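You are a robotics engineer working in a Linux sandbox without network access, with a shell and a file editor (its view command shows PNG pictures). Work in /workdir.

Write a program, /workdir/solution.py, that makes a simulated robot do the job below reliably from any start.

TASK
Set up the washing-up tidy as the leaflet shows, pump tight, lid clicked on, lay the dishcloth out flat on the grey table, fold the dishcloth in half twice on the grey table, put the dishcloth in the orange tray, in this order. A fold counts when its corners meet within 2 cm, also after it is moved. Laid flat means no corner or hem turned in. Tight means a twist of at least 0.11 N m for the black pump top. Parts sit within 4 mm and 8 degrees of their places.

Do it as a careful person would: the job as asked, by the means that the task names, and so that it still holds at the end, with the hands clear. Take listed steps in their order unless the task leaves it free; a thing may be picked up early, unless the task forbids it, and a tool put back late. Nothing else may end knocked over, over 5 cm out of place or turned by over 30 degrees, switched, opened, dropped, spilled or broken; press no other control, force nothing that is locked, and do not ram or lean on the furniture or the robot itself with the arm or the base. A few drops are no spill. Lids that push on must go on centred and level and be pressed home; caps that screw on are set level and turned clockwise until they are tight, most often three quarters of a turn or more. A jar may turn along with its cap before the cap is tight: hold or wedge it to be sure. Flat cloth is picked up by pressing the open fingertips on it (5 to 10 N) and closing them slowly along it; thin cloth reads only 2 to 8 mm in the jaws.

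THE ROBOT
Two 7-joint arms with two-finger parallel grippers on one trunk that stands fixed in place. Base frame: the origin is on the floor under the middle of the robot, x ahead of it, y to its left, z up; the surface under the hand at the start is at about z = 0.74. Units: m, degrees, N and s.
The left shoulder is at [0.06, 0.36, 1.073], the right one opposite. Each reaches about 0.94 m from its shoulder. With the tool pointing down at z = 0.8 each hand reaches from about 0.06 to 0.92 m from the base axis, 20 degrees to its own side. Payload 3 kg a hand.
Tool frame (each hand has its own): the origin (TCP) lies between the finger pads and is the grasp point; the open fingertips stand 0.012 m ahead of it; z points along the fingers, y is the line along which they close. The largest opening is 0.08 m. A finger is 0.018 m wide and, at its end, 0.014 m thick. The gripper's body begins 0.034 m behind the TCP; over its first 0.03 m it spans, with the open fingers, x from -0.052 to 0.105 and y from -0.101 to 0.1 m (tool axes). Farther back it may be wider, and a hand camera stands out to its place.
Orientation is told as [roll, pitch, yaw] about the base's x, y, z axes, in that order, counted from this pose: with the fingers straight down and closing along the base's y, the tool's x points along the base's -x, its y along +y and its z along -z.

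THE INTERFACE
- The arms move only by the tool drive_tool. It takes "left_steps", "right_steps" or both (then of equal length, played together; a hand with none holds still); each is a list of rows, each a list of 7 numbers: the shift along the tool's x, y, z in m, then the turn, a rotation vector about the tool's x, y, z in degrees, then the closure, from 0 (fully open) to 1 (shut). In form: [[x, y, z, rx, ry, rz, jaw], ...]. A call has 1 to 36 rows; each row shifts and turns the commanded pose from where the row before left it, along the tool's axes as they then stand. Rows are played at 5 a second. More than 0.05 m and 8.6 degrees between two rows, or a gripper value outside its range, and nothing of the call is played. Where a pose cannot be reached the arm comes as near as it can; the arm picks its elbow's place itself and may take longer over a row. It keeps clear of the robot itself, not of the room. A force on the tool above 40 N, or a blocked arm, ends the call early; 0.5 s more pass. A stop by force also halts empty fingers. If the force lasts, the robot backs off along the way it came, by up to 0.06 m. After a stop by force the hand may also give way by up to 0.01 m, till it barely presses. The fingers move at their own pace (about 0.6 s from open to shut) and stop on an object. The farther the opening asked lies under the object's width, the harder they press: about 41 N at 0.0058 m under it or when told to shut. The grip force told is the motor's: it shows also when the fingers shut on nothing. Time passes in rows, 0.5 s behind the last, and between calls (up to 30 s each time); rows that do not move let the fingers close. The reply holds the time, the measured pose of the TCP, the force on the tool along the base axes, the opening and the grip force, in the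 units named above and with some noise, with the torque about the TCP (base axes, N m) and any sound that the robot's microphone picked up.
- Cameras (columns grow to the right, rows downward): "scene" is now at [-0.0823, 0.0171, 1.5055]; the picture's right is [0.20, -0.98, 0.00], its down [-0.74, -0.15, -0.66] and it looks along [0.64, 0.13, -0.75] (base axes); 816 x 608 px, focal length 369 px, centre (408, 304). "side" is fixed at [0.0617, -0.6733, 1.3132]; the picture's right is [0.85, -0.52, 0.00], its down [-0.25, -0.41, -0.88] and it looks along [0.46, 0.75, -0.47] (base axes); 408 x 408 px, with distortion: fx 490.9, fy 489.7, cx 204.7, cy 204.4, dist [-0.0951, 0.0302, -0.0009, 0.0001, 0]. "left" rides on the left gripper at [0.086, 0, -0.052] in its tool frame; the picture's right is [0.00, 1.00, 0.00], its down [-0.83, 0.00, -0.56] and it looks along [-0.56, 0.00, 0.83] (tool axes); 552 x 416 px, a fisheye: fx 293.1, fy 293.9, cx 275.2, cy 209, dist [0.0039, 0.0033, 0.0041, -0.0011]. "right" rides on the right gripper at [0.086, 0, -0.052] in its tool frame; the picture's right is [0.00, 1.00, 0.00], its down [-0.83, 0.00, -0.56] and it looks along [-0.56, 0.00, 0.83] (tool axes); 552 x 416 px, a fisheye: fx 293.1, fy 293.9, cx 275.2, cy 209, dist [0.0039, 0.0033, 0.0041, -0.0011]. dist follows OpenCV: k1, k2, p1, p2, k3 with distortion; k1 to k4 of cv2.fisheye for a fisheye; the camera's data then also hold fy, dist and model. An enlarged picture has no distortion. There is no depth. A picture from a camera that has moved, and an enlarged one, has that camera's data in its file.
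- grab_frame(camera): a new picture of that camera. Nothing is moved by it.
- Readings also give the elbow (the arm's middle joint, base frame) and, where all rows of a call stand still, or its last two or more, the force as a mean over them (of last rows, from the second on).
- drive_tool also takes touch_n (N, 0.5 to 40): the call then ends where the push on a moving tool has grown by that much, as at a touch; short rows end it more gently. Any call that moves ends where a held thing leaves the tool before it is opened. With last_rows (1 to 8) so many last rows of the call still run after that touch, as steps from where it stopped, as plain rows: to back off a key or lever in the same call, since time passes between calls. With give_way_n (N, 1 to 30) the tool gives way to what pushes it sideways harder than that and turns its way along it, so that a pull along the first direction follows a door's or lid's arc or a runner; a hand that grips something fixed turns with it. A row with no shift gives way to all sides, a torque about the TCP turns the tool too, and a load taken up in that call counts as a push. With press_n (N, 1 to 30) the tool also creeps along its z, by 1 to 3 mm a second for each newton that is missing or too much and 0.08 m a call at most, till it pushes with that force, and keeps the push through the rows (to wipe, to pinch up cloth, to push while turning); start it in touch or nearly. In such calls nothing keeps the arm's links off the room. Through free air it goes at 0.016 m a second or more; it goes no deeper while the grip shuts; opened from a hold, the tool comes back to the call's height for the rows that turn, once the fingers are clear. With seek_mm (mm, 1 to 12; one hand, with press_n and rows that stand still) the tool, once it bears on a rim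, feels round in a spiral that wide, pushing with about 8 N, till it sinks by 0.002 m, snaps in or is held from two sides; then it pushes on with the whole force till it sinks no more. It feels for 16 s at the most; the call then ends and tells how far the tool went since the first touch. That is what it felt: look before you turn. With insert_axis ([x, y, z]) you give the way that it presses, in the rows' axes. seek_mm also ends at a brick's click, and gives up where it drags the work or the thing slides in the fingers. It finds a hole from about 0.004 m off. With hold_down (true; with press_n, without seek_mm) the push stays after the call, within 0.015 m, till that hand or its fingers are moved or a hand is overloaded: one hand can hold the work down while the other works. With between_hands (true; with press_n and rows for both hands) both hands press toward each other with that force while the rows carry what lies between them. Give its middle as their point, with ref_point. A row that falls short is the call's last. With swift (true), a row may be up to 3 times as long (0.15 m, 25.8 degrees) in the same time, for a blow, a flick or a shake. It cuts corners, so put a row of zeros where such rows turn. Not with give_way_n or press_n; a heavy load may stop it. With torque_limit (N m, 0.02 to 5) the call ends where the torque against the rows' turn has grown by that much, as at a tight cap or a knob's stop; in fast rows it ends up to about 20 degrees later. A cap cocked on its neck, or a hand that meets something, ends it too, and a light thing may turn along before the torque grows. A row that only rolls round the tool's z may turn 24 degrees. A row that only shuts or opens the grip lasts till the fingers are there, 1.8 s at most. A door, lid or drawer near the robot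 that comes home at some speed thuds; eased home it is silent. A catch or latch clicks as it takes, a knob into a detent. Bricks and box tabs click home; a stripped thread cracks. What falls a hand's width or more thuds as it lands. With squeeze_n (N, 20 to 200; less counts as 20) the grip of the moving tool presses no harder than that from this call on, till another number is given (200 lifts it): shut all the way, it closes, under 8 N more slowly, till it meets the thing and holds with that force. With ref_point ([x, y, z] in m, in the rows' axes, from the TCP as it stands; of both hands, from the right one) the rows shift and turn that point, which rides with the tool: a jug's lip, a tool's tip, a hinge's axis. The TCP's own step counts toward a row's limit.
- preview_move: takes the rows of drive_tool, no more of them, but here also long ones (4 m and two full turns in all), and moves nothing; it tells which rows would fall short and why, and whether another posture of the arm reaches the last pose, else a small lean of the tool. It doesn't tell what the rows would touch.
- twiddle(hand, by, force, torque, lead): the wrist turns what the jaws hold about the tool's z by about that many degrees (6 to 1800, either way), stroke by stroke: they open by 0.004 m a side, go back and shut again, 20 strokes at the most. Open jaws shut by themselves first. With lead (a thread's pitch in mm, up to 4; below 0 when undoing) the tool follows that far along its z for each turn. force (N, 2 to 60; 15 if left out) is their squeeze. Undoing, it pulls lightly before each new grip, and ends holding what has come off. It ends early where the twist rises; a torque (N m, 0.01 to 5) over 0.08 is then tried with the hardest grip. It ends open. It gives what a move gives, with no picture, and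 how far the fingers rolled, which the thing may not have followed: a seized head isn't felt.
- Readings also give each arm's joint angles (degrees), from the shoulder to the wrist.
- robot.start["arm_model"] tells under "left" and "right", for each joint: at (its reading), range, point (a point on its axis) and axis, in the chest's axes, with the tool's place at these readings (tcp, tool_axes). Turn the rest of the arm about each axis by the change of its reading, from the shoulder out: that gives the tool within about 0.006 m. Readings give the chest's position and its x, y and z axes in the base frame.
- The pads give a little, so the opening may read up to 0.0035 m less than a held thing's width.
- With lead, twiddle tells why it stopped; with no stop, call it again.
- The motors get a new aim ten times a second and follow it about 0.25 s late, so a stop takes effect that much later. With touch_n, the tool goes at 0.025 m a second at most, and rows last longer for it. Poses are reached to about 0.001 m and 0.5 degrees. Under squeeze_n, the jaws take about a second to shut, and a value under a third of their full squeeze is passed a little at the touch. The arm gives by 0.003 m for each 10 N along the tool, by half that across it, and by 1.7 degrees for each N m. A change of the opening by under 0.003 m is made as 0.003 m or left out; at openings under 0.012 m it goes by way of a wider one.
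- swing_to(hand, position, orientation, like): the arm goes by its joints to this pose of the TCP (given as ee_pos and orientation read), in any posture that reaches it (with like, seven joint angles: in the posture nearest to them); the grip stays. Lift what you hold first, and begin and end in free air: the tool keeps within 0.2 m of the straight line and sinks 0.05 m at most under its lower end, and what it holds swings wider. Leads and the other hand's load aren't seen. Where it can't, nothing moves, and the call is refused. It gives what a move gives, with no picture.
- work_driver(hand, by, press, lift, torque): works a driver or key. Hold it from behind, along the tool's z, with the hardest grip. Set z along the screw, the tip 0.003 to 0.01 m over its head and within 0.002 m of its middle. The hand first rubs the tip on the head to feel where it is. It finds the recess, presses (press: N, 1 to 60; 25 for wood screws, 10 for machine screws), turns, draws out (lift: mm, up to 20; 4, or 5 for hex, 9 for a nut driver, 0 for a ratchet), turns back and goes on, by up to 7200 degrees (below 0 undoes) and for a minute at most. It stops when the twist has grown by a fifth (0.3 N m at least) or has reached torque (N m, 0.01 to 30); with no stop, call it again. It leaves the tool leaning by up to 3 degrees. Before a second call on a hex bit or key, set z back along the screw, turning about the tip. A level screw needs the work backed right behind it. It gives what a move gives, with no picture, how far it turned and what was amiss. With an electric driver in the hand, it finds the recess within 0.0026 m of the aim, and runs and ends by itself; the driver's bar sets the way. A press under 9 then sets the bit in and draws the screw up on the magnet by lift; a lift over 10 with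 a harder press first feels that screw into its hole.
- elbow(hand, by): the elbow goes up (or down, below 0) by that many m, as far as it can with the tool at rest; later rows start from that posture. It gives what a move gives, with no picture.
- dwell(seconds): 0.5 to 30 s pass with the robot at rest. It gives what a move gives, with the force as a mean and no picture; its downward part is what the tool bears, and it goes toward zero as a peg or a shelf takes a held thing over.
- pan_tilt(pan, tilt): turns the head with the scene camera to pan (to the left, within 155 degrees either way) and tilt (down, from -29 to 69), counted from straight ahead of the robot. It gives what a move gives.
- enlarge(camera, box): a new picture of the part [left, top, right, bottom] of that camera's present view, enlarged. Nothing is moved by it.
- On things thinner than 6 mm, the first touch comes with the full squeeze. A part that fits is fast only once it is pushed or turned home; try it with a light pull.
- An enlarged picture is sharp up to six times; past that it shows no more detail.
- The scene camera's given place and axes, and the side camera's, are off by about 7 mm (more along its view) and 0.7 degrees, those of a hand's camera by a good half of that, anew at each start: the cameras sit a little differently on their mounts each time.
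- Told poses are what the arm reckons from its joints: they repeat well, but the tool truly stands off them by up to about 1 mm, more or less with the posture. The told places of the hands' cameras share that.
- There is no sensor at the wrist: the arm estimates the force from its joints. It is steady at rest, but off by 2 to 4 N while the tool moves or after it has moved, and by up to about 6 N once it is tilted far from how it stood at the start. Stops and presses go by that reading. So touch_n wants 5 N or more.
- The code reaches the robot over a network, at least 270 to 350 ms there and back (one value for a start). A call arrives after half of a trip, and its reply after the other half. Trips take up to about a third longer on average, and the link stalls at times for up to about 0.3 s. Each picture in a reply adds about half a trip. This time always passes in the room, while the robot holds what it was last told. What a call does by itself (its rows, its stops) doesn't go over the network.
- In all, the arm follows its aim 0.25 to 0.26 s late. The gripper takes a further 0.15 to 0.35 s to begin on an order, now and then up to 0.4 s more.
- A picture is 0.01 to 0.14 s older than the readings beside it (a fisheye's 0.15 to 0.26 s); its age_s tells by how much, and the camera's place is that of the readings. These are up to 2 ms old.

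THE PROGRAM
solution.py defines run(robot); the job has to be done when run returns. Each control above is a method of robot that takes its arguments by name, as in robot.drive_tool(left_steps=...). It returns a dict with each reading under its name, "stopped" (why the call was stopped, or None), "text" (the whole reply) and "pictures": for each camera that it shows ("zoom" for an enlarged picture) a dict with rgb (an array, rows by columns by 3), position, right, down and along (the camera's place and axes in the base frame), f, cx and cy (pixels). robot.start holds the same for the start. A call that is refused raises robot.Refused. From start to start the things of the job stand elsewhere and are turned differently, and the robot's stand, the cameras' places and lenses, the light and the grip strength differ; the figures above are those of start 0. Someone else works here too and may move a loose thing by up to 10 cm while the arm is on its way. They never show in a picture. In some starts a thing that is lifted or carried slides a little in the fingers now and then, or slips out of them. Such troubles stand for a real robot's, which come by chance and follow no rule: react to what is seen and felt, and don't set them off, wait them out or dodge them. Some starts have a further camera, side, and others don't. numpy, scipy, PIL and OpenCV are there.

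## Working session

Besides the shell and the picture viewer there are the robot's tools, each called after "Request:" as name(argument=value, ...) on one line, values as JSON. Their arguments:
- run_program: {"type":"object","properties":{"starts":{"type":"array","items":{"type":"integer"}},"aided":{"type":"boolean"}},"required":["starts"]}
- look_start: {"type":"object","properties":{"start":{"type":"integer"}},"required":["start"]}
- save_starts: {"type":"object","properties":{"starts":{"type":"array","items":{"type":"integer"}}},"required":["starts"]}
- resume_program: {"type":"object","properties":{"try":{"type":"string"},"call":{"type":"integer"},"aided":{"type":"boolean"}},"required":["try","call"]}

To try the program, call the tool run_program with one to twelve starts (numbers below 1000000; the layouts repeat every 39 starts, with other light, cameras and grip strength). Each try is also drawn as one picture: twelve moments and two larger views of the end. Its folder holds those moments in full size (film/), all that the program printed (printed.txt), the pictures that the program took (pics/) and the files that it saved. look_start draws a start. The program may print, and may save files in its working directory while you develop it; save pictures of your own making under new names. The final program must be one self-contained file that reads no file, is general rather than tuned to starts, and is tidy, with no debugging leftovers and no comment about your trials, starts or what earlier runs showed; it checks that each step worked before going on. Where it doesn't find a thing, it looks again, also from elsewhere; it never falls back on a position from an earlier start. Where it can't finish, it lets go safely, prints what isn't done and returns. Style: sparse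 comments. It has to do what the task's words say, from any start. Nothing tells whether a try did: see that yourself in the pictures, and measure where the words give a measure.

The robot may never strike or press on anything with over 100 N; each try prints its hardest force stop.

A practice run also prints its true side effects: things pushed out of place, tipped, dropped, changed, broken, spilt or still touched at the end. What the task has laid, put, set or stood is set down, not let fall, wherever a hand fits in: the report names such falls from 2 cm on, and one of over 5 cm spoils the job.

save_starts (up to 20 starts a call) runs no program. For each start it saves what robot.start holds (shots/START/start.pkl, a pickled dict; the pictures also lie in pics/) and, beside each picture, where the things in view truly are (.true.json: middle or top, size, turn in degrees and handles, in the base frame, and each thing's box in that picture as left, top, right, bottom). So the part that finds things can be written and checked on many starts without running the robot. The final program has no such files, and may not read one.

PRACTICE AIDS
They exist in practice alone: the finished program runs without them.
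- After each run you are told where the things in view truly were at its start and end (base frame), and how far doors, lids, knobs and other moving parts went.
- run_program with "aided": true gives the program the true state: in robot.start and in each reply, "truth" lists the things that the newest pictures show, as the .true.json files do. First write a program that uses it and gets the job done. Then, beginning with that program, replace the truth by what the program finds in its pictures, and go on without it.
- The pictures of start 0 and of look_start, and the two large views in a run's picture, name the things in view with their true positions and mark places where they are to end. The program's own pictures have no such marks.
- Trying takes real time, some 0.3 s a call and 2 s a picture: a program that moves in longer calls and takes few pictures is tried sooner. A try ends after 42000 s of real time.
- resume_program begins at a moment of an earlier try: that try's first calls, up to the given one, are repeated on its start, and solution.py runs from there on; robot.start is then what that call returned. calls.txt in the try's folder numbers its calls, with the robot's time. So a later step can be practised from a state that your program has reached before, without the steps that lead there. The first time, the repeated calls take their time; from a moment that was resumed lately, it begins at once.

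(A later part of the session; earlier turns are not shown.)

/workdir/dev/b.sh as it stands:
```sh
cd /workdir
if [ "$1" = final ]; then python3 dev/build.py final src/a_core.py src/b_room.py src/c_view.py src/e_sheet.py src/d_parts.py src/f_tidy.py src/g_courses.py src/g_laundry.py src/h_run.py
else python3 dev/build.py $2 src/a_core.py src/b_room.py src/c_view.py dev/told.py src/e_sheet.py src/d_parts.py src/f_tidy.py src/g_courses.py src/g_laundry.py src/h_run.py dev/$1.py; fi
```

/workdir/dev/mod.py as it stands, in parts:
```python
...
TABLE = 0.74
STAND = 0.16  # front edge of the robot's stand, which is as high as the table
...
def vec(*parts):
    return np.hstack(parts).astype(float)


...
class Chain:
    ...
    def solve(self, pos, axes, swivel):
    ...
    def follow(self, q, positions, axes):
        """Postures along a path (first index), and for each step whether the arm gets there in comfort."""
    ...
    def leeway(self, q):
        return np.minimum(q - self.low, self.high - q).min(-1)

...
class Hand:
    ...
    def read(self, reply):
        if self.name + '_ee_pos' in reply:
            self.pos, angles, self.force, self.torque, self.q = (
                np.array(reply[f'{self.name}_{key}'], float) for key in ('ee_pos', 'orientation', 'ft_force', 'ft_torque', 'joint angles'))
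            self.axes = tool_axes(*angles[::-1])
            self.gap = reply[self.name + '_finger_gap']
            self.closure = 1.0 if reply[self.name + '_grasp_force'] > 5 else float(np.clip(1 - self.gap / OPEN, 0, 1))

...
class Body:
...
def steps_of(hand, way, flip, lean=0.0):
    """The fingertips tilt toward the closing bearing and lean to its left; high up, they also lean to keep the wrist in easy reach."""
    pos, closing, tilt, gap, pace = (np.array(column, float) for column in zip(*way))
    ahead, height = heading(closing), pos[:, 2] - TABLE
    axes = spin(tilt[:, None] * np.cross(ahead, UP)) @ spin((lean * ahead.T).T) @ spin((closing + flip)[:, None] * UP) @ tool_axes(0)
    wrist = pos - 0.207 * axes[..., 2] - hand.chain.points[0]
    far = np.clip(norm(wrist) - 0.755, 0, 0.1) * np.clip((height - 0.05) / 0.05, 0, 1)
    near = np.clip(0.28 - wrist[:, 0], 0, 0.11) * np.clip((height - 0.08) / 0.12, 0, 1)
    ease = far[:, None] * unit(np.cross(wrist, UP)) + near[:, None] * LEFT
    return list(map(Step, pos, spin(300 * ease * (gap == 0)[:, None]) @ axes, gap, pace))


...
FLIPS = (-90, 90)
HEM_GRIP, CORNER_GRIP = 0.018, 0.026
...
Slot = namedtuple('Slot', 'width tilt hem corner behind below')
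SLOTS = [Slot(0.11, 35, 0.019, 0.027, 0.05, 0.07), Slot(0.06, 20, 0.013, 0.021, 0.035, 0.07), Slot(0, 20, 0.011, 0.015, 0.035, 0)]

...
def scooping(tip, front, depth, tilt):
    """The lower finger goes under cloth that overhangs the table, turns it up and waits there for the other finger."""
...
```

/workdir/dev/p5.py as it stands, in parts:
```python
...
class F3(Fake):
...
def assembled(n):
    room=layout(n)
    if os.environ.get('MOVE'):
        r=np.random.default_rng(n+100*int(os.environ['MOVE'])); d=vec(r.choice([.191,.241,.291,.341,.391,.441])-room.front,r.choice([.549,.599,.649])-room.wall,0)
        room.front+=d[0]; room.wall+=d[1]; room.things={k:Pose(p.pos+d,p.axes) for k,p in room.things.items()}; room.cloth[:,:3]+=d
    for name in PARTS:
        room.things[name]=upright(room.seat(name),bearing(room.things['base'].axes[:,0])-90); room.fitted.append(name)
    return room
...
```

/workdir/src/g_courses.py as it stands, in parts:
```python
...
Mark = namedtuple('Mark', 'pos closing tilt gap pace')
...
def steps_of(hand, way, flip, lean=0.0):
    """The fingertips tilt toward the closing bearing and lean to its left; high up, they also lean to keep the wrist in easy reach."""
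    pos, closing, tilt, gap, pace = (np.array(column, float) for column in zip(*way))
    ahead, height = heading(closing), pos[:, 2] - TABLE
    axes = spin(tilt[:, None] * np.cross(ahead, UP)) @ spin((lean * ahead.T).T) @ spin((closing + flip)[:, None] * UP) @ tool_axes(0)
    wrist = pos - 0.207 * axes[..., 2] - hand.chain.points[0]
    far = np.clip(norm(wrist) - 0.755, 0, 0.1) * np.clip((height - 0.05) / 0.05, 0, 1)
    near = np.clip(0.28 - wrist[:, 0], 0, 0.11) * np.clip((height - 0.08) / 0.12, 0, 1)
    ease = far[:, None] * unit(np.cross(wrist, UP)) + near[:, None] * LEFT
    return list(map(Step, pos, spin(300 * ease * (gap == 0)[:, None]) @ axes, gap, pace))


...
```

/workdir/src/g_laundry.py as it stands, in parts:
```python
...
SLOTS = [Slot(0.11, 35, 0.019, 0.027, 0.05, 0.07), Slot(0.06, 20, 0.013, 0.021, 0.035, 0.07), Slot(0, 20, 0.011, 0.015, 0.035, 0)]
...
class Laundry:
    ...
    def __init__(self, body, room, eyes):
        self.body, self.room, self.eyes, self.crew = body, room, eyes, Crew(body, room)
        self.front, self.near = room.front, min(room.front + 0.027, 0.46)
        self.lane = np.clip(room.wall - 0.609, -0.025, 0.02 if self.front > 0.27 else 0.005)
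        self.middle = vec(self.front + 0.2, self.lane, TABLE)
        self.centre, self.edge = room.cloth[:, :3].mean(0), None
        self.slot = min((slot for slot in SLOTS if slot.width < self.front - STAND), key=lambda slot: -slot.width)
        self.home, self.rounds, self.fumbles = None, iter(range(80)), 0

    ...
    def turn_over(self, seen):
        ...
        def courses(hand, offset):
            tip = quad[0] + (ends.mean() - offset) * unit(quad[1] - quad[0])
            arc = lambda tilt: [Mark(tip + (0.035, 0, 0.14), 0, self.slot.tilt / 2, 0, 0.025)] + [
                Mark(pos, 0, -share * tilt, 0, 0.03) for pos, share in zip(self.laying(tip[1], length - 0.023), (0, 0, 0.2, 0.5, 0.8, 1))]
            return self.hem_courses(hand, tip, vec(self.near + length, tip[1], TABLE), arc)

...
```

```bash
cd /workdir/dev; cp mod.py /tmp/mod_keep.py; for v in "0.28 0.11 0.0" "0.31 0.15 0.035" "0.31 0.15 0.01" "0.33 0.17 0.035"; do set -- $v; sed -e "s/np.clip(0.28 - wrist\[:, 0\], 0, 0.11)/np.clip($1 - wrist[:, 0], 0, $2)/" -e "s/Slot(0, 20, 0.011, 0.015, 0.035, 0)/Slot(0, 20, 0.011, 0.015, $3, 0)/" /tmp/mod_keep.py > mod.py; echo "== $v"; K=3 python3 q2.py 20 2>&1 | cut -c1-200 | awk '/offer off \[ 0/{f=1} f' | head -8 | tail -7; done; cp /tmp/mod_keep.py mod.py
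```

```text
== 0.28 0.11 0.0
     left cost 6.2 own 3.3 st 4.3 (-90, (17, 6), 0) bad [] of 35 leeway 13 j4 q6 27 uns 0.07 arm 15(s0@18) palm 6(s21@3) fing 52(s4@19)
     left cost 6.5 own 3.6 st 4.7 (-90, (17, 17), 0) bad [] of 35 leeway 13 j4 q6 28 uns 0.07 arm 22(s0@17) palm 6(s21@3) fing 52(s4@19)
     left cost 45.0 own 1.3 st 1.8 (-90, (25, 14), 25) bad [] of 35 leeway 18 j4 q6 36 uns 0.00 arm 31(s0@18) palm -14(s4@32) fing 44(s4@19)
     right cost 6.0 own 0.8 st 3.3 (90, (-17, -6), 25) bad [] of 35 leeway 5 j4 q6 27 uns 0.21 arm 87(s4@32) palm 6(s21@3) fing 29(s19@19)
     right cost 6.3 own 1.1 st 3.6 (90, (-17, -17), 25) bad [] of 35 leeway 5 j4 q6 27 uns 0.21 arm 72(s4@32) palm 6(s21@3) fing 31(s19@19)
     right cost 7.3 own 2.1 st 4.6 (90, (-17, -6), 12) bad [] of 35 leeway 5 j4 q6 27 uns 0.21 arm 92(s21@3) palm 6(s21@3) fing 35(s19@19)
   PLAN both 55.1 (-90, (17, 6), 0) (90, (-17, -6), 25) apart -0.056
== 0.31 0.15 0.035
     left cost 6.2 own 3.3 st 4.3 (-90, (17, 6), 0) bad [] of 35 leeway 13 j4 q6 27 uns 0.07 arm 25(s0@18) palm 6(s21@3) fing 52(s4@19)
     left cost 6.5 own 3.6 st 4.7 (-90, (17, 17), 0) bad [] of 35 leeway 13 j4 q6 28 uns 0.07 arm 31(s0@17) palm 6(s21@3) fing 52(s4@19)
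     left cost 7.4 own 3.1 st 5.2 (-90, (9, 9), 0) bad [] of 35 leeway 9 j4 q6 20 uns 0.27 arm 14(s0@17) palm 9(s21@3) fing 52(s4@19)
     right cost 6.0 own 0.8 st 3.3 (90, (-17, -6), 25) bad [] of 35 leeway 5 j4 q6 27 uns 0.20 arm 87(s4@32) palm 6(s21@3) fing 29(s19@19)
     right cost 6.3 own 1.1 st 3.6 (90, (-17, -17), 25) bad [] of 35 leeway 5 j4 q6 27 uns 0.20 arm 72(s4@32) palm 6(s21@3) fing 31(s19@19)
     right cost 7.3 own 2.1 st 4.6 (90, (-17, -6), 12) bad [] of 35 leeway 5 j4 q6 27 uns 0.20 arm 92(s21@3) palm 6(s21@3) fing 35(s19@19)
   PLAN both 55.1 (-90, (17, 6), 0) (90, (-17, -6), 25) apart -0.056
== 0.31 0.15 0.01
     left cost 6.2 own 3.3 st 4.3 (-90, (17, 6), 0) bad [] of 35 leeway 13 j4 q6 27 uns 0.07 arm 39(s0@18) palm 6(s21@3) fing 52(s4@19)
     left cost 6.5 own 3.6 st 4.7 (-90, (17, 17), 0) bad [] of 35 leeway 13 j4 q6 28 uns 0.07 arm 44(s0@17) palm 6(s21@3) fing 52(s4@19)
     left cost 6.9 own 2.9 st 5.0 (-90, (9, -2), 0) bad [] of 35 leeway 9 j4 q6 20 uns 0.27 arm 23(s0@18) palm 9(s21@3) fing 52(s4@19)
     right cost 6.0 own 0.8 st 3.3 (90, (-17, -6), 25) bad [] of 35 leeway 5 j4 q6 27 uns 0.20 arm 87(s4@32) palm 6(s21@3) fing 29(s19@19)
     right cost 6.3 own 1.1 st 3.6 (90, (-17, -17), 25) bad [] of 35 leeway 5 j4 q6 27 uns 0.20 arm 72(s4@32) palm 6(s21@3) fing 31(s19@19)
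     right cost 7.3 own 2.1 st 4.6 (90, (-17, -6), 12) bad [] of 35 leeway 5 j4 q6 27 uns 0.20 arm 92(s21@3) palm 6(s21@3) fing 35(s19@19)
   PLAN both 55.1 (-90, (17, 6), 0) (90, (-17, -6), 25) apart -0.056
== 0.33 0.17 0.035
     left cost 6.2 own 3.3 st 4.3 (-90, (17, 6), 0) bad [] of 35 leeway 13 j4 q6 27 uns 0.06 arm 40(s0@18) palm 6(s21@3) fing 52(s4@19)
     left cost 6.5 own 3.6 st 4.7 (-90, (17, 17), 0) bad [] of 35 leeway 13 j4 q6 28 uns 0.06 arm 45(s0@17) palm 6(s21@3) fing 52(s4@19)
     left cost 6.9 own 2.9 st 5.0 (-90, (9, -2), 0) bad [] of 35 leeway 9 j4 q6 20 uns 0.27 arm 25(s0@18) palm 9(s21@3) fing 52(s4@19)
     right cost 6.0 own 0.8 st 3.3 (90, (-17, -6), 25) bad [] of 35 leeway 5 j4 q6 27 uns 0.20 arm 87(s4@32) palm 6(s21@3) fing 29(s19@19)
     right cost 6.3 own 1.1 st 3.6 (90, (-17, -17), 25) bad [] of 35 leeway 5 j4 q6 27 uns 0.20 arm 72(s4@32) palm 6(s21@3) fing 31(s19@19)
     right cost 7.3 own 2.1 st 4.6 (90, (-17, -6), 12) bad [] of 35 leeway 5 j4 q6 27 uns 0.20 arm 92(s21@3) palm 6(s21@3) fing 35(s19@19)
   PLAN both 55.1 (-90, (17, 6), 0) (90, (-17, -6), 25) apart -0.056
```

```bash
cd /workdir; python3 - <<'E'
p='src/g_courses.py'; s=open(p).read()
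old="near = np.clip(0.28 - wrist[:, 0], 0, 0.11) * np.clip((height - 0.08) / 0.12, 0, 1)"
new="near = np.interp(wrist[:, 0], [0.15, 0.2, 0.28], [0.17, 0.08, 0]) * np.clip((height - 0.08) / 0.12, 0, 1)"
assert old in s; open(p,'w').write(s.replace(old,new))
p='src/g_laundry.py'; s=open(p).read()
old="Mark(tip + (0.035, 0, 0.14), 0, self.slot.tilt / 2, 0, 0.025)"
new="Mark(tip + (0.035, 0, 0.14), 0, self.slot.tilt - 18, 0, 0.025)"
assert old in s; s=s.replace(old,new)
old="self.slot = min((slot for slot in SLOTS if slot.width < self.front - STAND), key=lambda slot: -slot.width)"
new="self.slot = next(slot for slot in SLOTS if slot.width < self.front - STAND)"
assert old in s; s=s.replace(old,new)
open(p,'w').write(s)
E
sh dev/b.sh r_mix mod >/dev/null; cd dev; K=3 python3 q2.py 20 2>&1 | cut -c1-200 | awk '/offer off \[ 0/{f=1} f' | grep -v "^SLIDE\|offer" | head -70
```

```text
     left cost 6.2 own 3.3 st 4.3 (-90, (17, 6), 0) bad [] of 36 leeway 13 j4 q6 27 uns 0.07 arm 44(s0@19) palm 6(s21@3) fing 52(s4@19)
     left cost 6.5 own 3.6 st 4.7 (-90, (17, 17), 0) bad [] of 36 leeway 13 j4 q6 28 uns 0.07 arm 49(s0@18) palm 6(s21@3) fing 52(s4@19)
     left cost 6.9 own 2.9 st 5.0 (-90, (9, -2), 0) bad [] of 36 leeway 9 j4 q6 19 uns 0.28 arm 33(s0@19) palm 9(s21@3) fing 52(s4@19)
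     right cost 6.0 own 0.8 st 3.3 (90, (-17, -6), 25) bad [] of 36 leeway 5 j4 q6 26 uns 0.22 arm 87(s4@33) palm 6(s21@3) fing 29(s19@19)
     right cost 6.3 own 1.1 st 3.6 (90, (-17, -17), 25) bad [] of 36 leeway 5 j4 q6 26 uns 0.22 arm 72(s4@33) palm 6(s21@3) fing 31(s19@19)
     right cost 7.3 own 2.1 st 4.6 (90, (-17, -6), 12) bad [] of 36 leeway 5 j4 q6 26 uns 0.22 arm 92(s21@3) palm 6(s21@3) fing 35(s19@19)
   PLAN both 55.1 (-90, (17, 6), 0) (90, (-17, -6), 25) apart -0.056
     left cost 6.5 own 3.3 st 4.5 (-90, (17, 6), 0) bad [] of 36 leeway 12 j4 q6 27 uns 0.09 arm 40(s0@19) palm 6(s21@3) fing 52(s4@19)
     left cost 6.8 own 3.6 st 4.9 (-90, (17, 17), 0) bad [] of 36 leeway 12 j4 q6 28 uns 0.09 arm 44(s0@18) palm 6(s21@3) fing 52(s4@19)
     left cost 7.2 own 2.9 st 5.2 (-90, (9, -2), 0) bad [] of 36 leeway 8 j4 q6 18 uns 0.31 arm 28(s0@19) palm 9(s21@3) fing 52(s4@19)
     right cost 6.7 own 1.1 st 3.9 (90, (-17, -17), 25) bad [] of 36 leeway 4 j4 q6 25 uns 0.25 arm 75(s4@33) palm 6(s21@3) fing 27(s19@19)
     right cost 7.6 own 2.1 st 4.8 (90, (-17, -6), 12) bad [] of 36 leeway 4 j4 q6 25 uns 0.25 arm 92(s21@3) palm 6(s21@3) fing 32(s19@19)
     right cost 8.0 own 2.4 st 5.2 (90, (-17, -17), 12) bad [] of 36 leeway 4 j4 q6 25 uns 0.25 arm 92(s21@3) palm 6(s21@3) fing 34(s19@19)
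   PLAN both 56.1 (-90, (17, 6), 0) (90, (-17, -17), 25) apart -0.042
     left cost 6.8 own 3.3 st 4.7 (-90, (17, 6), 0) bad [] of 36 leeway 11 j4 q6 26 uns 0.11 arm 36(s0@19) palm 6(s21@3) fing 52(s4@19)
     left cost 7.2 own 3.6 st 5.1 (-90, (17, 17), 0) bad [] of 36 leeway 11 j4 q6 28 uns 0.11 arm 40(s0@18) palm 6(s21@3) fing 52(s4@19)
     left cost 7.5 own 2.9 st 5.4 (-90, (9, -2), 0) bad [] of 36 leeway 7 j4 q6 18 uns 0.34 arm 23(s0@19) palm 9(s21@3) fing 52(s4@19)
     right cost 46.7 own 1.7 st 3.4 (90, (-25, -25), 25) bad [] of 36 leeway 7 j4 q6 33 uns 0.09 arm 69(s4@33) palm 3(s21@3) fing 26(s19@19)
     right cost 46.9 own 1.3 st 3.1 (90, (-25, -14), 25) bad [] of 36 leeway 7 j4 q6 33 uns 0.09 arm 83(s4@33) palm 1(s19@32) fing 25(s19@19)
     right cost 47.6 own 2.6 st 4.4 (90, (-25, -14), 12) bad [] of 36 leeway 7 j4 q6 33 uns 0.09 arm 86(s21@3) palm 3(s21@3) fing 32(s19@19)
   PLAN both 70.2 (-90, (17, 6), 0) (90, (9, 9), 12) apart 0.034
!!! the hands cannot reach the hem together
-- smooth
SMOOTH
     left cost 0.2 own 0.0 st 0.2 120 bad [] of 18 leeway 39 j4 q6 17 uns 0.00 arm 101(s3@16) palm 33(s19@5) fing 63(s19@4)
     left cost 0.2 own 0.0 st 0.2 -150 bad [] of 18 leeway 39 j4 q6 17 uns 0.00 arm 101(s3@16) palm 31(s19@5) fing 57(s19@4)
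     left cost 0.2 own 0.0 st 0.2 150 bad [] of 18 leeway 39 j4 q6 17 uns 0.00 arm 101(s3@16) palm 25(s19@5) fing 57(s19@4)
     right cost 3.6 own 0.0 st 0.8 -30 bad [] of 18 leeway 3 j4 q6 7 uns 1.62 arm 34(s3@13) palm 25(s19@5) fing 57(s19@4)
     right cost 3.6 own 0.0 st 0.8 0 bad [] of 18 leeway 3 j4 q6 7 uns 1.62 arm 34(s3@13) palm 25(s19@5) fing 57(s19@4)
     right cost 3.6 own 0.0 st 0.8 -60 bad [] of 18 leeway 3 j4 q6 7 uns 1.62 arm 34(s3@13) palm 33(s19@5) fing 63(s19@4)
   PLAN left 0.2 120
     left cost 2.7 own 0.0 st 0.6 -180 bad [] of 18 leeway 9 j4 q6 13 uns 0.99 arm 14(s3@13) palm 25(s4@5) fing 78(s4@4)
     left cost 2.7 own 0.0 st 0.6 -150 bad [] of 18 leeway 9 j4 q6 13 uns 0.99 arm 14(s3@13) palm 30(s4@5) fing 76(s4@4)
     left cost 2.7 own 0.0 st 0.6 150 bad [] of 18 leeway 9 j4 q6 13 uns 0.99 arm 14(s3@13) palm 30(s4@5) fing 76(s4@4)
     right cost 0.2 own 0.0 st 0.2 -60 bad [] of 18 leeway 31 j4 q6 13 uns 0.00 arm 108(s20@16) palm 36(s18@8) fing 79(s4@4)
     right cost 0.2 own 0.0 st 0.2 -90 bad [] of 18 leeway 31 j4 q6 13 uns 0.00 arm 108(s20@16) palm 34(s18@9) fing 85(s4@4)
     right cost 0.3 own 0.0 st 0.2 -30 bad [] of 18 leeway 31 j4 q6 13 uns 0.00 arm 108(s20@16) palm 30(s4@5) fing 76(s4@4)
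   PLAN right 0.2 -60
-- fold
FOLD
     left cost 0.5 own 0.0 st 0.3 (-180, np.float64(0.068)) bad [] of 8 leeway 26 j4 q6 10 uns 0.00 arm 108(s20@5) palm 47(s20@2) fing 205(s18@1)
     left cost 0.6 own 0.0 st 0.3 (-150, np.float64(0.074)) bad [] of 8 leeway 25 j4 q6 9 uns 0.00 arm 108(s20@5) palm 47(s20@2) fing 179(s18@1)
     left cost 0.6 own 0.0 st 0.3 (150, np.float64(0.074)) bad [] of 8 leeway 25 j4 q6 9 uns 0.00 arm 108(s20@5) palm 47(s20@2) fing 220(s18@0)
     right cost 2.5 own 0.0 st 0.7 (0, np.float64(0.068)) bad [] of 8 leeway 18 j4 q6 5 uns 0.00 arm 108(s20@5) palm 47(s20@2) fing 205(s18@1)
     right cost 2.6 own 0.0 st 0.6 (-30, np.float64(0.074)) bad [] of 8 leeway 18 j4 q6 5 uns 0.00 arm 108(s20@5) palm 47(s20@2) fing 220(s18@0)
     right cost 2.7 own 1.4 st 1.8 (0, np.float64(0.034)) bad [] of 8 leeway 22 j4 q6 7 uns 0.00 arm 108(s20@5) palm 47(s20@2) fing 204(s18@0)
   PLAN left 0.5 (-180, np.float64(0.068))
     left cost 4.9 own 0.0 st 3.0 (-90, (0, 0), 25) bad [] of 25 leeway 7 j4 q6 13 uns 0.41 arm 89(s4@22) palm 12(s21@3) fing 70(s4@17)
     left cost 5.3 own 1.3 st 3.4 (-90, (9, -2), 25) bad [] of 25 leeway 9 j4 q6 22 uns 0.19 arm 89(s4@22) palm 9(s21@3) fing 70(s4@17)
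     left cost 5.3 own 0.4 st 3.4 (-90, (0, -11), 25) bad [] of 25 leeway 7 j4 q6 13 uns 0.41 arm 88(s4@22) palm 12(s21@3) fing 69(s4@17)
     right cost 7.6 own 2.5 st 4.9 (90, (-17, -6), 25) bad [] of 25 leeway 5 j4 q6 27 uns 0.18 arm 92(s21@3) palm 6(s21@3) fing 49(s19@17)
     right cost 8.0 own 2.8 st 5.3 (90, (-17, -17), 25) bad [] of 25 leeway 5 j4 q6 27 uns 0.18 arm 92(s21@3) palm 6(s21@3) fing 51(s19@17)
     right cost 8.9 own 3.8 st 6.2 (90, (-17, -6), 12) bad [] of 25 leeway 5 j4 q6 27 uns 0.18 arm 92(s21@3) palm 6(s21@3) fing 58(s19@17)
   PLAN both 16.0 (-90, (0, -11), 25) (90, (-17, -6), 12) apart 0.007
   inset 40
   HELD [0.004, 0.004]
   SCOOPED [[-198, -72, -765], [-198, -72, -765], [-198, -72, -765], [-198, -72, -765]] span 195
SMOOTH
     left cost 0.2 own 0.0 st 0.1 90 bad [] of 17 leeway 37 j4 q6 16 uns 0.00 arm 110(s20@15) palm 40(s19@5) fing 99(s18@9)
     left cost 0.2 own 0.0 st 0.1 150 bad [] of 17 leeway 37 j4 q6 16 uns 0.00 arm 110(s20@15) palm 29(s18@15) fing 94(s19@4)
     left cost 0.2 own 0.0 st 0.2 -180 bad [] of 17 leeway 37 j4 q6 16 uns 0.00 arm 110(s20@15) palm 36(s19@5) fing 95(s19@4)
     right cost 0.1 own 0.0 st 0.1 30 bad [] of 17 leeway 30 j4 q6 13 uns 0.00 arm 109(s2@5) palm 47(s19@5) fing 94(s19@4)
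     right cost 0.1 own 0.0 st 0.1 0 bad [] of 17 leeway 30 j4 q6 13 uns 0.00 arm 109(s2@5) palm 36(s19@5) fing 95(s19@4)
     right cost 0.2 own 0.0 st 0.2 60 bad [] of 17 leeway 30 j4 q6 13 uns 0.00 arm 109(s2@5) palm 46(s19@5) fing 101(s19@4)
   PLAN right 0.1 30
-- fold
FOLD
     left cost 0.3 own 0.0 st 0.3 (-180, np.float64(0.0)) bad [] of 14 leeway 30 j4 q6 14 uns 0.03 arm 106(s3@12) palm 47(s20@2) fing 150(s4@1)
     left cost 0.3 own 0.0 st 0.3 (-150, np.float64(0.0)) bad [] of 14 leeway 30 j4 q6 14 uns 0.03 arm 106(s3@12) palm 47(s20@2) fing 153(s4@1)
     left cost 0.3 own 0.0 st 0.3 (150, np.float64(0.0)) bad [] of 14 leeway 30 j4 q6 14 uns 0.03 arm 106(s3@12) palm 47(s20@2) fing 154(s4@1)
```

```bash
cd /workdir/dev; K=24 python3 q2.py 20 2>&1 | cut -c1-200 | awk '/offer off \[ 0/{f=1} f' | grep "left cost" | head -24; cat > q3.py <<'E'
from p5 import *
f=F3(20); body=Body(f); room=assembled(20)
for hand,y in ((body.left,.07),(body.right,-.12)):
  for flip in FLIPS:
    for lean in (0,-9,9,-17):
      tip=vec(.18,y,TABLE); st=steps_of(hand,scooping(tip,.191,HEM_GRIP,20),flip,lean)
      out=[]
      for sw in (-.15,-.07,0,.07,.15):
        q=hand.chain.solve(st[0].pos[None],st[0].axes[None],np.array([sw]))
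        path,fine=hand.chain.follow(q,np.array([s.pos for s in st])[:,None],np.array([s.axes for s in st])[:,None])
        out.append('%3.0f%s'%(hand.chain.leeway(path).min(),'' if fine.all() else '!'))
      print(hand.name,flip,lean,out,path[3,0].round())
print(body.left.chain.low,body.left.chain.high)
E
python3 q3.py
```

```text
     left cost 6.2 own 3.3 st 4.3 (-90, (17, 6), 0) bad [] of 36 leeway 13 j4 q6 27 uns 0.07 arm 44(s0@19) palm 6(s21@3) fing 52(s4@19)
     left cost 6.5 own 3.6 st 4.7 (-90, (17, 17), 0) bad [] of 36 leeway 13 j4 q6 28 uns 0.07 arm 49(s0@18) palm 6(s21@3) fing 52(s4@19)
     left cost 6.9 own 2.9 st 5.0 (-90, (9, -2), 0) bad [] of 36 leeway 9 j4 q6 19 uns 0.28 arm 33(s0@19) palm 9(s21@3) fing 52(s4@19)
     left cost 7.1 own 3.1 st 5.2 (-90, (9, 9), 0) bad [] of 36 leeway 9 j4 q6 19 uns 0.28 arm 37(s0@18) palm 9(s21@3) fing 52(s4@19)
     left cost 45.0 own 1.3 st 1.8 (-90, (25, 14), 25) bad [] of 36 leeway 18 j4 q6 36 uns 0.00 arm 58(s0@19) palm -14(s4@33) fing 44(s4@19)
     left cost 45.4 own 1.7 st 2.2 (-90, (25, 25), 25) bad [] of 36 leeway 18 j4 q6 36 uns 0.00 arm 60(s4@33) palm -15(s4@33) fing 43(s4@19)
     left cost 45.5 own 0.8 st 1.8 (-90, (17, 6), 25) bad [] of 36 leeway 13 j4 q6 28 uns 0.07 arm 44(s0@19) palm -13(s4@33) fing 45(s4@19)
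     left cost 45.8 own 1.1 st 2.2 (-90, (17, 17), 25) bad [] of 36 leeway 13 j4 q6 28 uns 0.07 arm 49(s0@18) palm -14(s4@33) fing 44(s4@19)
     left cost 45.9 own 2.6 st 3.1 (-90, (25, 14), 12) bad [] of 36 leeway 18 j4 q6 36 uns 0.00 arm 58(s0@19) palm 1(s4@33) fing 51(s4@19)
     left cost 45.9 own 2.1 st 3.1 (-90, (17, 6), 12) bad [] of 36 leeway 13 j4 q6 28 uns 0.07 arm 44(s0@19) palm 2(s4@33) fing 51(s4@19)
     left cost 46.5 own 3.8 st 4.3 (-90, (25, 14), 0) bad [] of 36 leeway 18 j4 q6 36 uns 0.00 arm 58(s0@19) palm 3(s21@3) fing 52(s4@19)
     left cost 46.6 own 0.4 st 2.5 (-90, (9, -2), 25) bad [] of 36 leeway 9 j4 q6 19 uns 0.28 arm 33(s0@19) palm -13(s4@33) fing 45(s4@19)
     left cost 46.7 own 3.0 st 3.5 (-90, (25, 25), 12) bad [] of 36 leeway 18 j4 q6 36 uns 0.00 arm 62(s0@18) palm -1(s4@33) fing 51(s4@19)
     left cost 46.8 own 0.6 st 2.7 (-90, (9, 9), 25) bad [] of 36 leeway 9 j4 q6 19 uns 0.28 arm 37(s0@18) palm -13(s4@33) fing 44(s4@19)
     left cost 46.8 own 4.2 st 4.7 (-90, (25, 25), 0) bad [] of 36 leeway 18 j4 q6 36 uns 0.00 arm 62(s0@18) palm 3(s21@3) fing 52(s4@19)
     left cost 46.9 own 1.7 st 3.8 (-90, (9, -2), 12) bad [] of 36 leeway 9 j4 q6 19 uns 0.28 arm 33(s0@19) palm 3(s4@33) fing 51(s4@19)
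     left cost 46.9 own 2.4 st 3.5 (-90, (17, 17), 12) bad [] of 36 leeway 13 j4 q6 28 uns 0.07 arm 49(s0@18) palm 1(s4@33) fing 51(s4@19)
     left cost 47.4 own 1.9 st 4.0 (-90, (9, 9), 12) bad [] of 36 leeway 9 j4 q6 19 uns 0.28 arm 37(s0@18) palm 2(s4@33) fing 51(s4@19)
     left cost 48.5 own 2.5 st 5.5 (-90, (0, 0), 0) bad [11] of 36 leeway 3 j4 q6 8 uns 0.63 arm 31(s0@18) palm 12(s21@3) fing 52(s4@19)
     left cost 48.8 own 2.9 st 5.9 (-90, (0, -11), 0) bad [11] of 36 leeway 3 j4 q6 8 uns 0.63 arm 28(s0@19) palm 12(s21@3) fing 52(s4@19)
     left cost 50.1 own 3.3 st 4.4 (90, (17, 6), 0) bad [12 13 14 15] of 36 leeway -26 j7 q6 27 uns 0.07 arm 44(s0@19) palm 6(s21@3) fing 52(s4@19)
     left cost 50.2 own 3.6 st 4.7 (90, (17, 17), 0) bad [12 13 14 15] of 36 leeway -23 j7 q6 28 uns 0.07 arm 49(s0@18) palm 6(s21@3) fing 52(s4@19)
     left cost 50.6 own 3.1 st 5.3 (90, (9, 9), 0) bad [12 13 14 15] of 36 leeway -25 j7 q6 19 uns 0.28 arm 37(s0@18) palm 9(s21@3) fing 52(s4@19)
     left cost 51.2 own 2.9 st 5.0 (90, (9, -2), 0) bad [12 13 14 15] of 36 leeway -33 j7 q6 19 uns 0.28 arm 33(s0@19) palm 9(s21@3) fing 52(s4@19)
left -90 0 [' 13', ' 13', ' 14', ' 14', ' 13'] [  -8.   37.   58.  157. -108.   46.   58.]
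left -90 -9 [' 17', '  1!', ' 16', ' 14', ' 11'] [ -12.   38.   58.  159. -124.   43.   66.]
left -90 9 [' 10', ' 11', ' 14', ' 15', ' 16'] [ -2.  36.  58. 154. -94.  51.  51.]
left -90 -17 ['  8', '-13!', ' -1!', ' 14', ' 11'] [ -14.   38.   56.  160. -139.   40.   75.]
left 90 0 [' 12', ' 13', ' 14', ' 14', ' 13'] [  -8.   37.   58.  157. -108.   46. -122.]
left 90 -9 [' 17', '  1!', ' 16', ' 14', ' 11'] [ -12.   38.   58.  159. -124.   43. -114.]
left 90 9 [' -5!', ' 11', ' 14', ' 15', ' 16'] [  -2.   36.   58.  154.  -94.   51. -129.]
left 90 -17 ['  8', '-13!', ' 10', ' 14', ' 11'] [ -14.   38.   56.  160. -139.   40. -105.]
right -90 0 ['  6', '  7', '  9', ' 11', ' 10'] [147.  47. -47. 158. 118.  15.  79.]
right -90 -9 ['  9', '  8', '  8', '  6', '-21!'] [ 123.   31.  -32.  166.   54.   -4. -229.]
right -90 9 ['  5', '  8', ' 11', ' -7!', ' 14'] [142.  42. -49. 158. 146.  16.  45.]
right -90 -17 [' 12', ' 11', '  9', '  7', '  5'] [ 132.   32.  -47.  166.   19.    8. -201.]
right 90 0 ['  6', '  7', '  9', ' 11', ' 10'] [ 147.   47.  -47.  158.  118.   15. -101.]
right 90 -9 ['  9', '  8', '  8', '  6', '  4'] [123.  31. -32. 166.  54.  -4. -49.]
right 90 9 ['  5', '  8', ' 11', ' -7!', ' 14'] [ 142.   42.  -49.  158.  146.   16. -135.]
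right 90 -17 [' 12', ' 11', '  9', '  7', '  5'] [132.  32. -47. 166.  19.   8. -21.]
[-164.  -99. -164.    6. -164.  -33. -209.] [164.  99. 164. 174. 164. 179. 119.]
```

```bash
cd /workdir/dev; cp mod.py /tmp/mod_keep.py; for v in "0.06 0.14 18" "0.06 0.1 18" "0.07 0.14 30" "0.09 0.14 18"; do set -- $v; sed -e "s/Mark(tip + (0.035, 0, 0.14), 0, self.slot.tilt - 18,/Mark(tip + ($1, 0, $2), 0, self.slot.tilt - $3,/" /tmp/mod_keep.py > mod.py; echo "== $v"; K=24 python3 q2.py 20 2>&1 | cut -c1-200 | awk '/offer off \[ 0/{f=1} f' | awk '/PLAN both/{print; exit} /left.*-90, \(0,.*, 0\)/{print}'; done; cp /tmp/mod_keep.py mod.py
```

```text
== 0.06 0.14 18
     left cost 48.1 own 2.5 st 5.5 (-90, (0, 0), 0) bad [11] of 36 leeway 4 j4 q6 9 uns 0.57 arm 21(s0@18) palm 12(s21@3) fing 52(s4@19)
     left cost 48.7 own 2.9 st 5.9 (-90, (0, -11), 0) bad [11] of 36 leeway 4 j4 q6 9 uns 0.57 arm 18(s0@19) palm 12(s21@3) fing 52(s4@19)
   PLAN both 55.1 (-90, (0, 0), 0) (90, (-17, -6), 25) apart 0.016
== 0.06 0.1 18
     left cost 8.0 own 2.5 st 5.5 (-90, (0, 0), 0) bad [] of 36 leeway 6 j4 q6 8 uns 0.73 arm 26(s0@18) palm 12(s21@3) fing 52(s4@19)
     left cost 8.4 own 2.9 st 5.9 (-90, (0, -11), 0) bad [] of 36 leeway 6 j4 q6 8 uns 0.73 arm 23(s0@19) palm 12(s21@3) fing 52(s4@19)
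   PLAN both 15.0 (-90, (0, 0), 0) (90, (-17, -6), 25) apart 0.015
== 0.07 0.14 30
     left cost 48.1 own 2.5 st 5.5 (-90, (0, 0), 0) bad [11] of 36 leeway 5 j4 q6 9 uns 0.57 arm 26(s0@18) palm 12(s21@3) fing 52(s4@19)
     left cost 48.4 own 2.9 st 5.9 (-90, (0, -11), 0) bad [11] of 36 leeway 5 j4 q6 9 uns 0.57 arm 23(s0@19) palm 12(s21@3) fing 52(s4@19)
   PLAN both 55.1 (-90, (17, 6), 0) (90, (-17, -6), 25) apart -0.056
== 0.09 0.14 18
   PLAN both 55.1 (-90, (17, 6), 0) (90, (-17, -6), 25) apart -0.056
```

```bash
cd /workdir; sed -i 's/Mark(tip + (0.035, 0, 0.14), 0, self.slot.tilt - 18, 0, 0.025)/Mark(tip + (0.06, 0, 0.1), 0, self.slot.tilt - 18, 0, 0.025)/' src/g_laundry.py; sh dev/b.sh r_mix mod >/dev/null; cat dev/r_mix.py; cat dev/b.sh; nproc; cd dev; (for g in "20 0 1 2 3 4 5 6" "7 8 9 10 11 12 13" "14 15 16 17 18 19 21" "22 23 24 25 26 27 28 29"; do OMP_NUM_THREADS=1 python3 p5.py $g > /tmp/p5_$(echo $g | cut -d' ' -f1).txt 2>&1 & done; wait); cat /tmp/p5_20.txt | head -2; grep -h '!!!' /tmp/p5_*.txt | grep -v '!!! end' | cut -c1-400
```

```text
_look = Eyes.look
def look(self, wide=False):
    got = {}
    call = self.body.call
    def spy(control, **a):
        got['r'] = call(control, **a); return got['r']
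    self.body.call = spy
    try: sight = _look(self, wide)
    finally: del self.body.call
    if _LOG.get('keep') and 'runs' in os.getcwd():
        p = dict(got['r']['pictures']['left' if wide else 'zoom']); p['rgb'] = cv2.imencode('.png', np.asarray(p['rgb'], np.uint8))[1]
        with open('sights.pkl', 'ab') as f:
            pickle.dump(dict(tag=_LOG['keep'], n=_LOG['n'], wide=wide, picture=p, holder=self.hand.axes, tcp=self.hand.pos, gap=self.hand.gap, mount=self.mount, grey=self.grey,
                             truth={NAMES.get(k, k): v for k, v in _LOG['truth'].items()}, things={k: tuple(v) for k, v in self.room.things.items()},
                             edges=(self.room.front, self.room.wall), fitted=list(self.room.fitted), load=self.hand.load), f)
    return sight
Eyes.look = look
def topple(tidy, name, grip, origin, random):
    hand, room = tidy.hand, tidy.room
    solids, options = room.solids()[1:], []
    for k in range(150):
        yaw = random.uniform(0, 360); foot = origin.pos + random.normal(0, 0.02 + k / 3000, 3) * (1, 1, 0)
        if foot[0] < room.front + 0.09 or clearance(solids, spheres_of(name, toppled(name, foot + ROUND[name][-1][-1] / 2 * heading(yaw), yaw))) < 0.008: continue
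        for roll in range(0, 360, 90):
            pose = Pose(at_height(foot, TABLE + ROUND[name][0][0] * np.sin(np.radians(55))), spin(yaw * UP) @ spin([0, 55, 0]) @ spin(roll * UP))
            options.append((*tool_on(pose, grip), k / 50, yaw))
    station = hand.swing(hand.stations(options, room.solids(), OPEN, 0.1), room.solids())
    tidy.lower(station.pos, 0.008); hand.set_gap(OPEN); tidy.origin, hand.load = None, np.zeros((0, 4))
    hand.move(station.above)
    log('TOPPLED', name, 'toward', round(station.tag))
    return station.tag
_run, _pick = run, Tidy.pick
def pick(self, name, stations, width):
    origin = self.room.things[name]
    grip = _pick(self, name, stations, width)
    if name in _LOG.get('topple', []) and not lies(origin):
        _LOG['topple'].remove(name)
        topple(self, name, grip, origin, np.random.default_rng(start_no()))
        raise Trouble('toppled ' + name)
    return grip
Tidy.pick = pick
_move = Hand.move
def move(self, pos=None, axes=None, step=0.03, **options):
    tidy = _LOG.get('tidy')
    if tidy and step == 0.02 and tidy.origin and len(self.load) and self.side > 0:
        name = next(n for n in PARTS if n not in tidy.room.things)
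        if name in _LOG['drop']:
            _LOG['drop'].remove(name); random = _LOG['random']; room = tidy.room
            own = np.vstack([PALM, finger_spheres(OPEN)])
            for k in range(200):
                tilt = spin(random.uniform(0, 12) * heading(random.uniform(0, 360))) @ self.aim.axes
                if k == 0: swing = random.uniform() < 0.5
                top = self.aim.pos + (RISE if swing else random.uniform(0.07, RISE)) * UP
                end = top + swing * random.uniform(0.3, 1) * at_height(room.seat(name) - top, 0)
                more = 0.04 * unit(end - top) if swing else 0.02 * UP
                if clearance(room.solids(), carried(np.vstack([own, self.load]), np.linspace(top, end + more, 12), tilt)).min() > 0.004: break
            else:
                tilt, end, more = self.aim.axes, top, 0.02 * UP
            _move(self, top, step=0.02); way = self.path(end, tilt, 0.02)
            way += [(p, a, 0.0) for p, a, _ in self.path(end + more, count=2, start=way[-1])]
            self.body.play({self: way + way[-1:] * 2}); self.set_gap(OPEN)
            log('DROPPED', name, 'in swing' if swing else 'in lift', end)
            raise Trouble('dropped ' + name)
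    return _move(self, pos, axes, step, **options)
Hand.move = move
_work = Tidy.work
def work(self):
    if _LOG.get('drop'): _LOG['tidy'] = self
    _work(self)
Tidy.work = work
_scoop = Laundry.scoop
def scoop(self, plan, least):
    _scoop(self, plan, least)
    self.body.call('grab_frame', camera='scene'); C = true_cloth()[0]; left = list(plan)[0]
    log('   SCOOPED', np.round(1000 * (C[np.argsort(C[:, 0])] - left.pos)).astype(int).tolist(), 'span %.0f' % (1000 * norm(left.pos - list(plan)[-1].pos)))
Laundry.scoop = scoop
def run(robot):
    n = start_no(); _LOG['keep'] = 'x'
    _LOG['cap'] = 3200; _LOG['cloth first'] = range(1000, 2000)
    if 2000 <= n < 3000:
        _LOG['topple'] = [['bottle', 'tin'], ['brush', 'tin'], ['bottle', 'brush']][n % 3]; Laundry.work = lambda self: None
    if 4000 <= n < 6000:
        _LOG['random'] = r = np.random.default_rng(n); Laundry.work = lambda self: None
        _LOG['drop'] = list(r.choice(list(PARTS), 4, replace=False, p=np.array([3, 2, 2, 3, 5, 0.3]) / 15.3)); log('WILL DROP', _LOG['drop'])
    if 1000 <= n < 2000: Tidy.work = lambda self: None
    try: _run(robot)
    except TimeoutError: log('FAILED cap'); print('cap')
    C, op, top = true_cloth()
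    print('corners apart %.0f mm, open %.2f' % (1000 * norm(C[:, None] - C).max(), op))

cd /workdir
if [ "$1" = final ]; then python3 dev/build.py final src/a_core.py src/b_room.py src/c_view.py src/e_sheet.py src/d_parts.py src/f_tidy.py src/g_courses.py src/g_laundry.py src/h_run.py
else python3 dev/build.py $2 src/a_core.py src/b_room.py src/c_view.py dev/told.py src/e_sheet.py src/d_parts.py src/f_tidy.py src/g_courses.py src/g_laundry.py src/h_run.py dev/$1.py; fi
2
20 0.19 0.55 0.33 t 276 cpu 9 left 7.0 (array([ 0.6225,-0.24  , 0.76  ]),(-1.2722218725854067e-14)) | T | left 0.6 (-180,(0.066)) | both 15.0 (-90,(0,0),0) (90,(-17,-6),25) apart 0.015 |    inset 40 | M | F | left 0.5 (-180,(0.068)) | both 16.0 (-90,(0,-11),25) (90,(-17,-6),12) apart 0.007 |    inset 40 | F | both 13.2 (-90,(-9,-9),25) (90,(0,11),25) apart 0.008 |    inset 26 | S | left 7.4 (array([ 0.27364642,-0.22152939, 0.76      ]),(20.000000000000004))
20 0.19 0.55 0.275 t 38 cpu 3 left 7.0 (array([ 0.6225,-0.24  , 0.76  ]),(-1.2722218725854067e-14)) | T | left 0.6 (-180,(0.038)) | both 68.1 (-90,(17,6),25) (-90,(9,9),25) apart 0.053 | both 54.4 (-90,(9,-2),25) (90,(-25,-14),25) apart 0.013 | both 71.6 (-90,(17,6),25) (-90,(0,0),25) apart 0.072 | !!! the hands cannot reach the hem together
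20 0.19 0.55 0.275 t 38 cpu 3 left 7.0 (array([ 0.6225,-0.24  , 0.76  ]),(-1.2722218725854067e-14)) | T | left 0.6 (-180,(0.038)) | both 68.1 (-90,(17,6),25) (-90,(9,9),25) apart 0.053 | both 54.4 (-90,(9,-2),25) (90,(-25,-14),25) apart 0.013 | both 71.6 (-90,(17,6),25) (-90,(0,0),25) apart 0.072 | !!! the hands cannot reach the hem together
```

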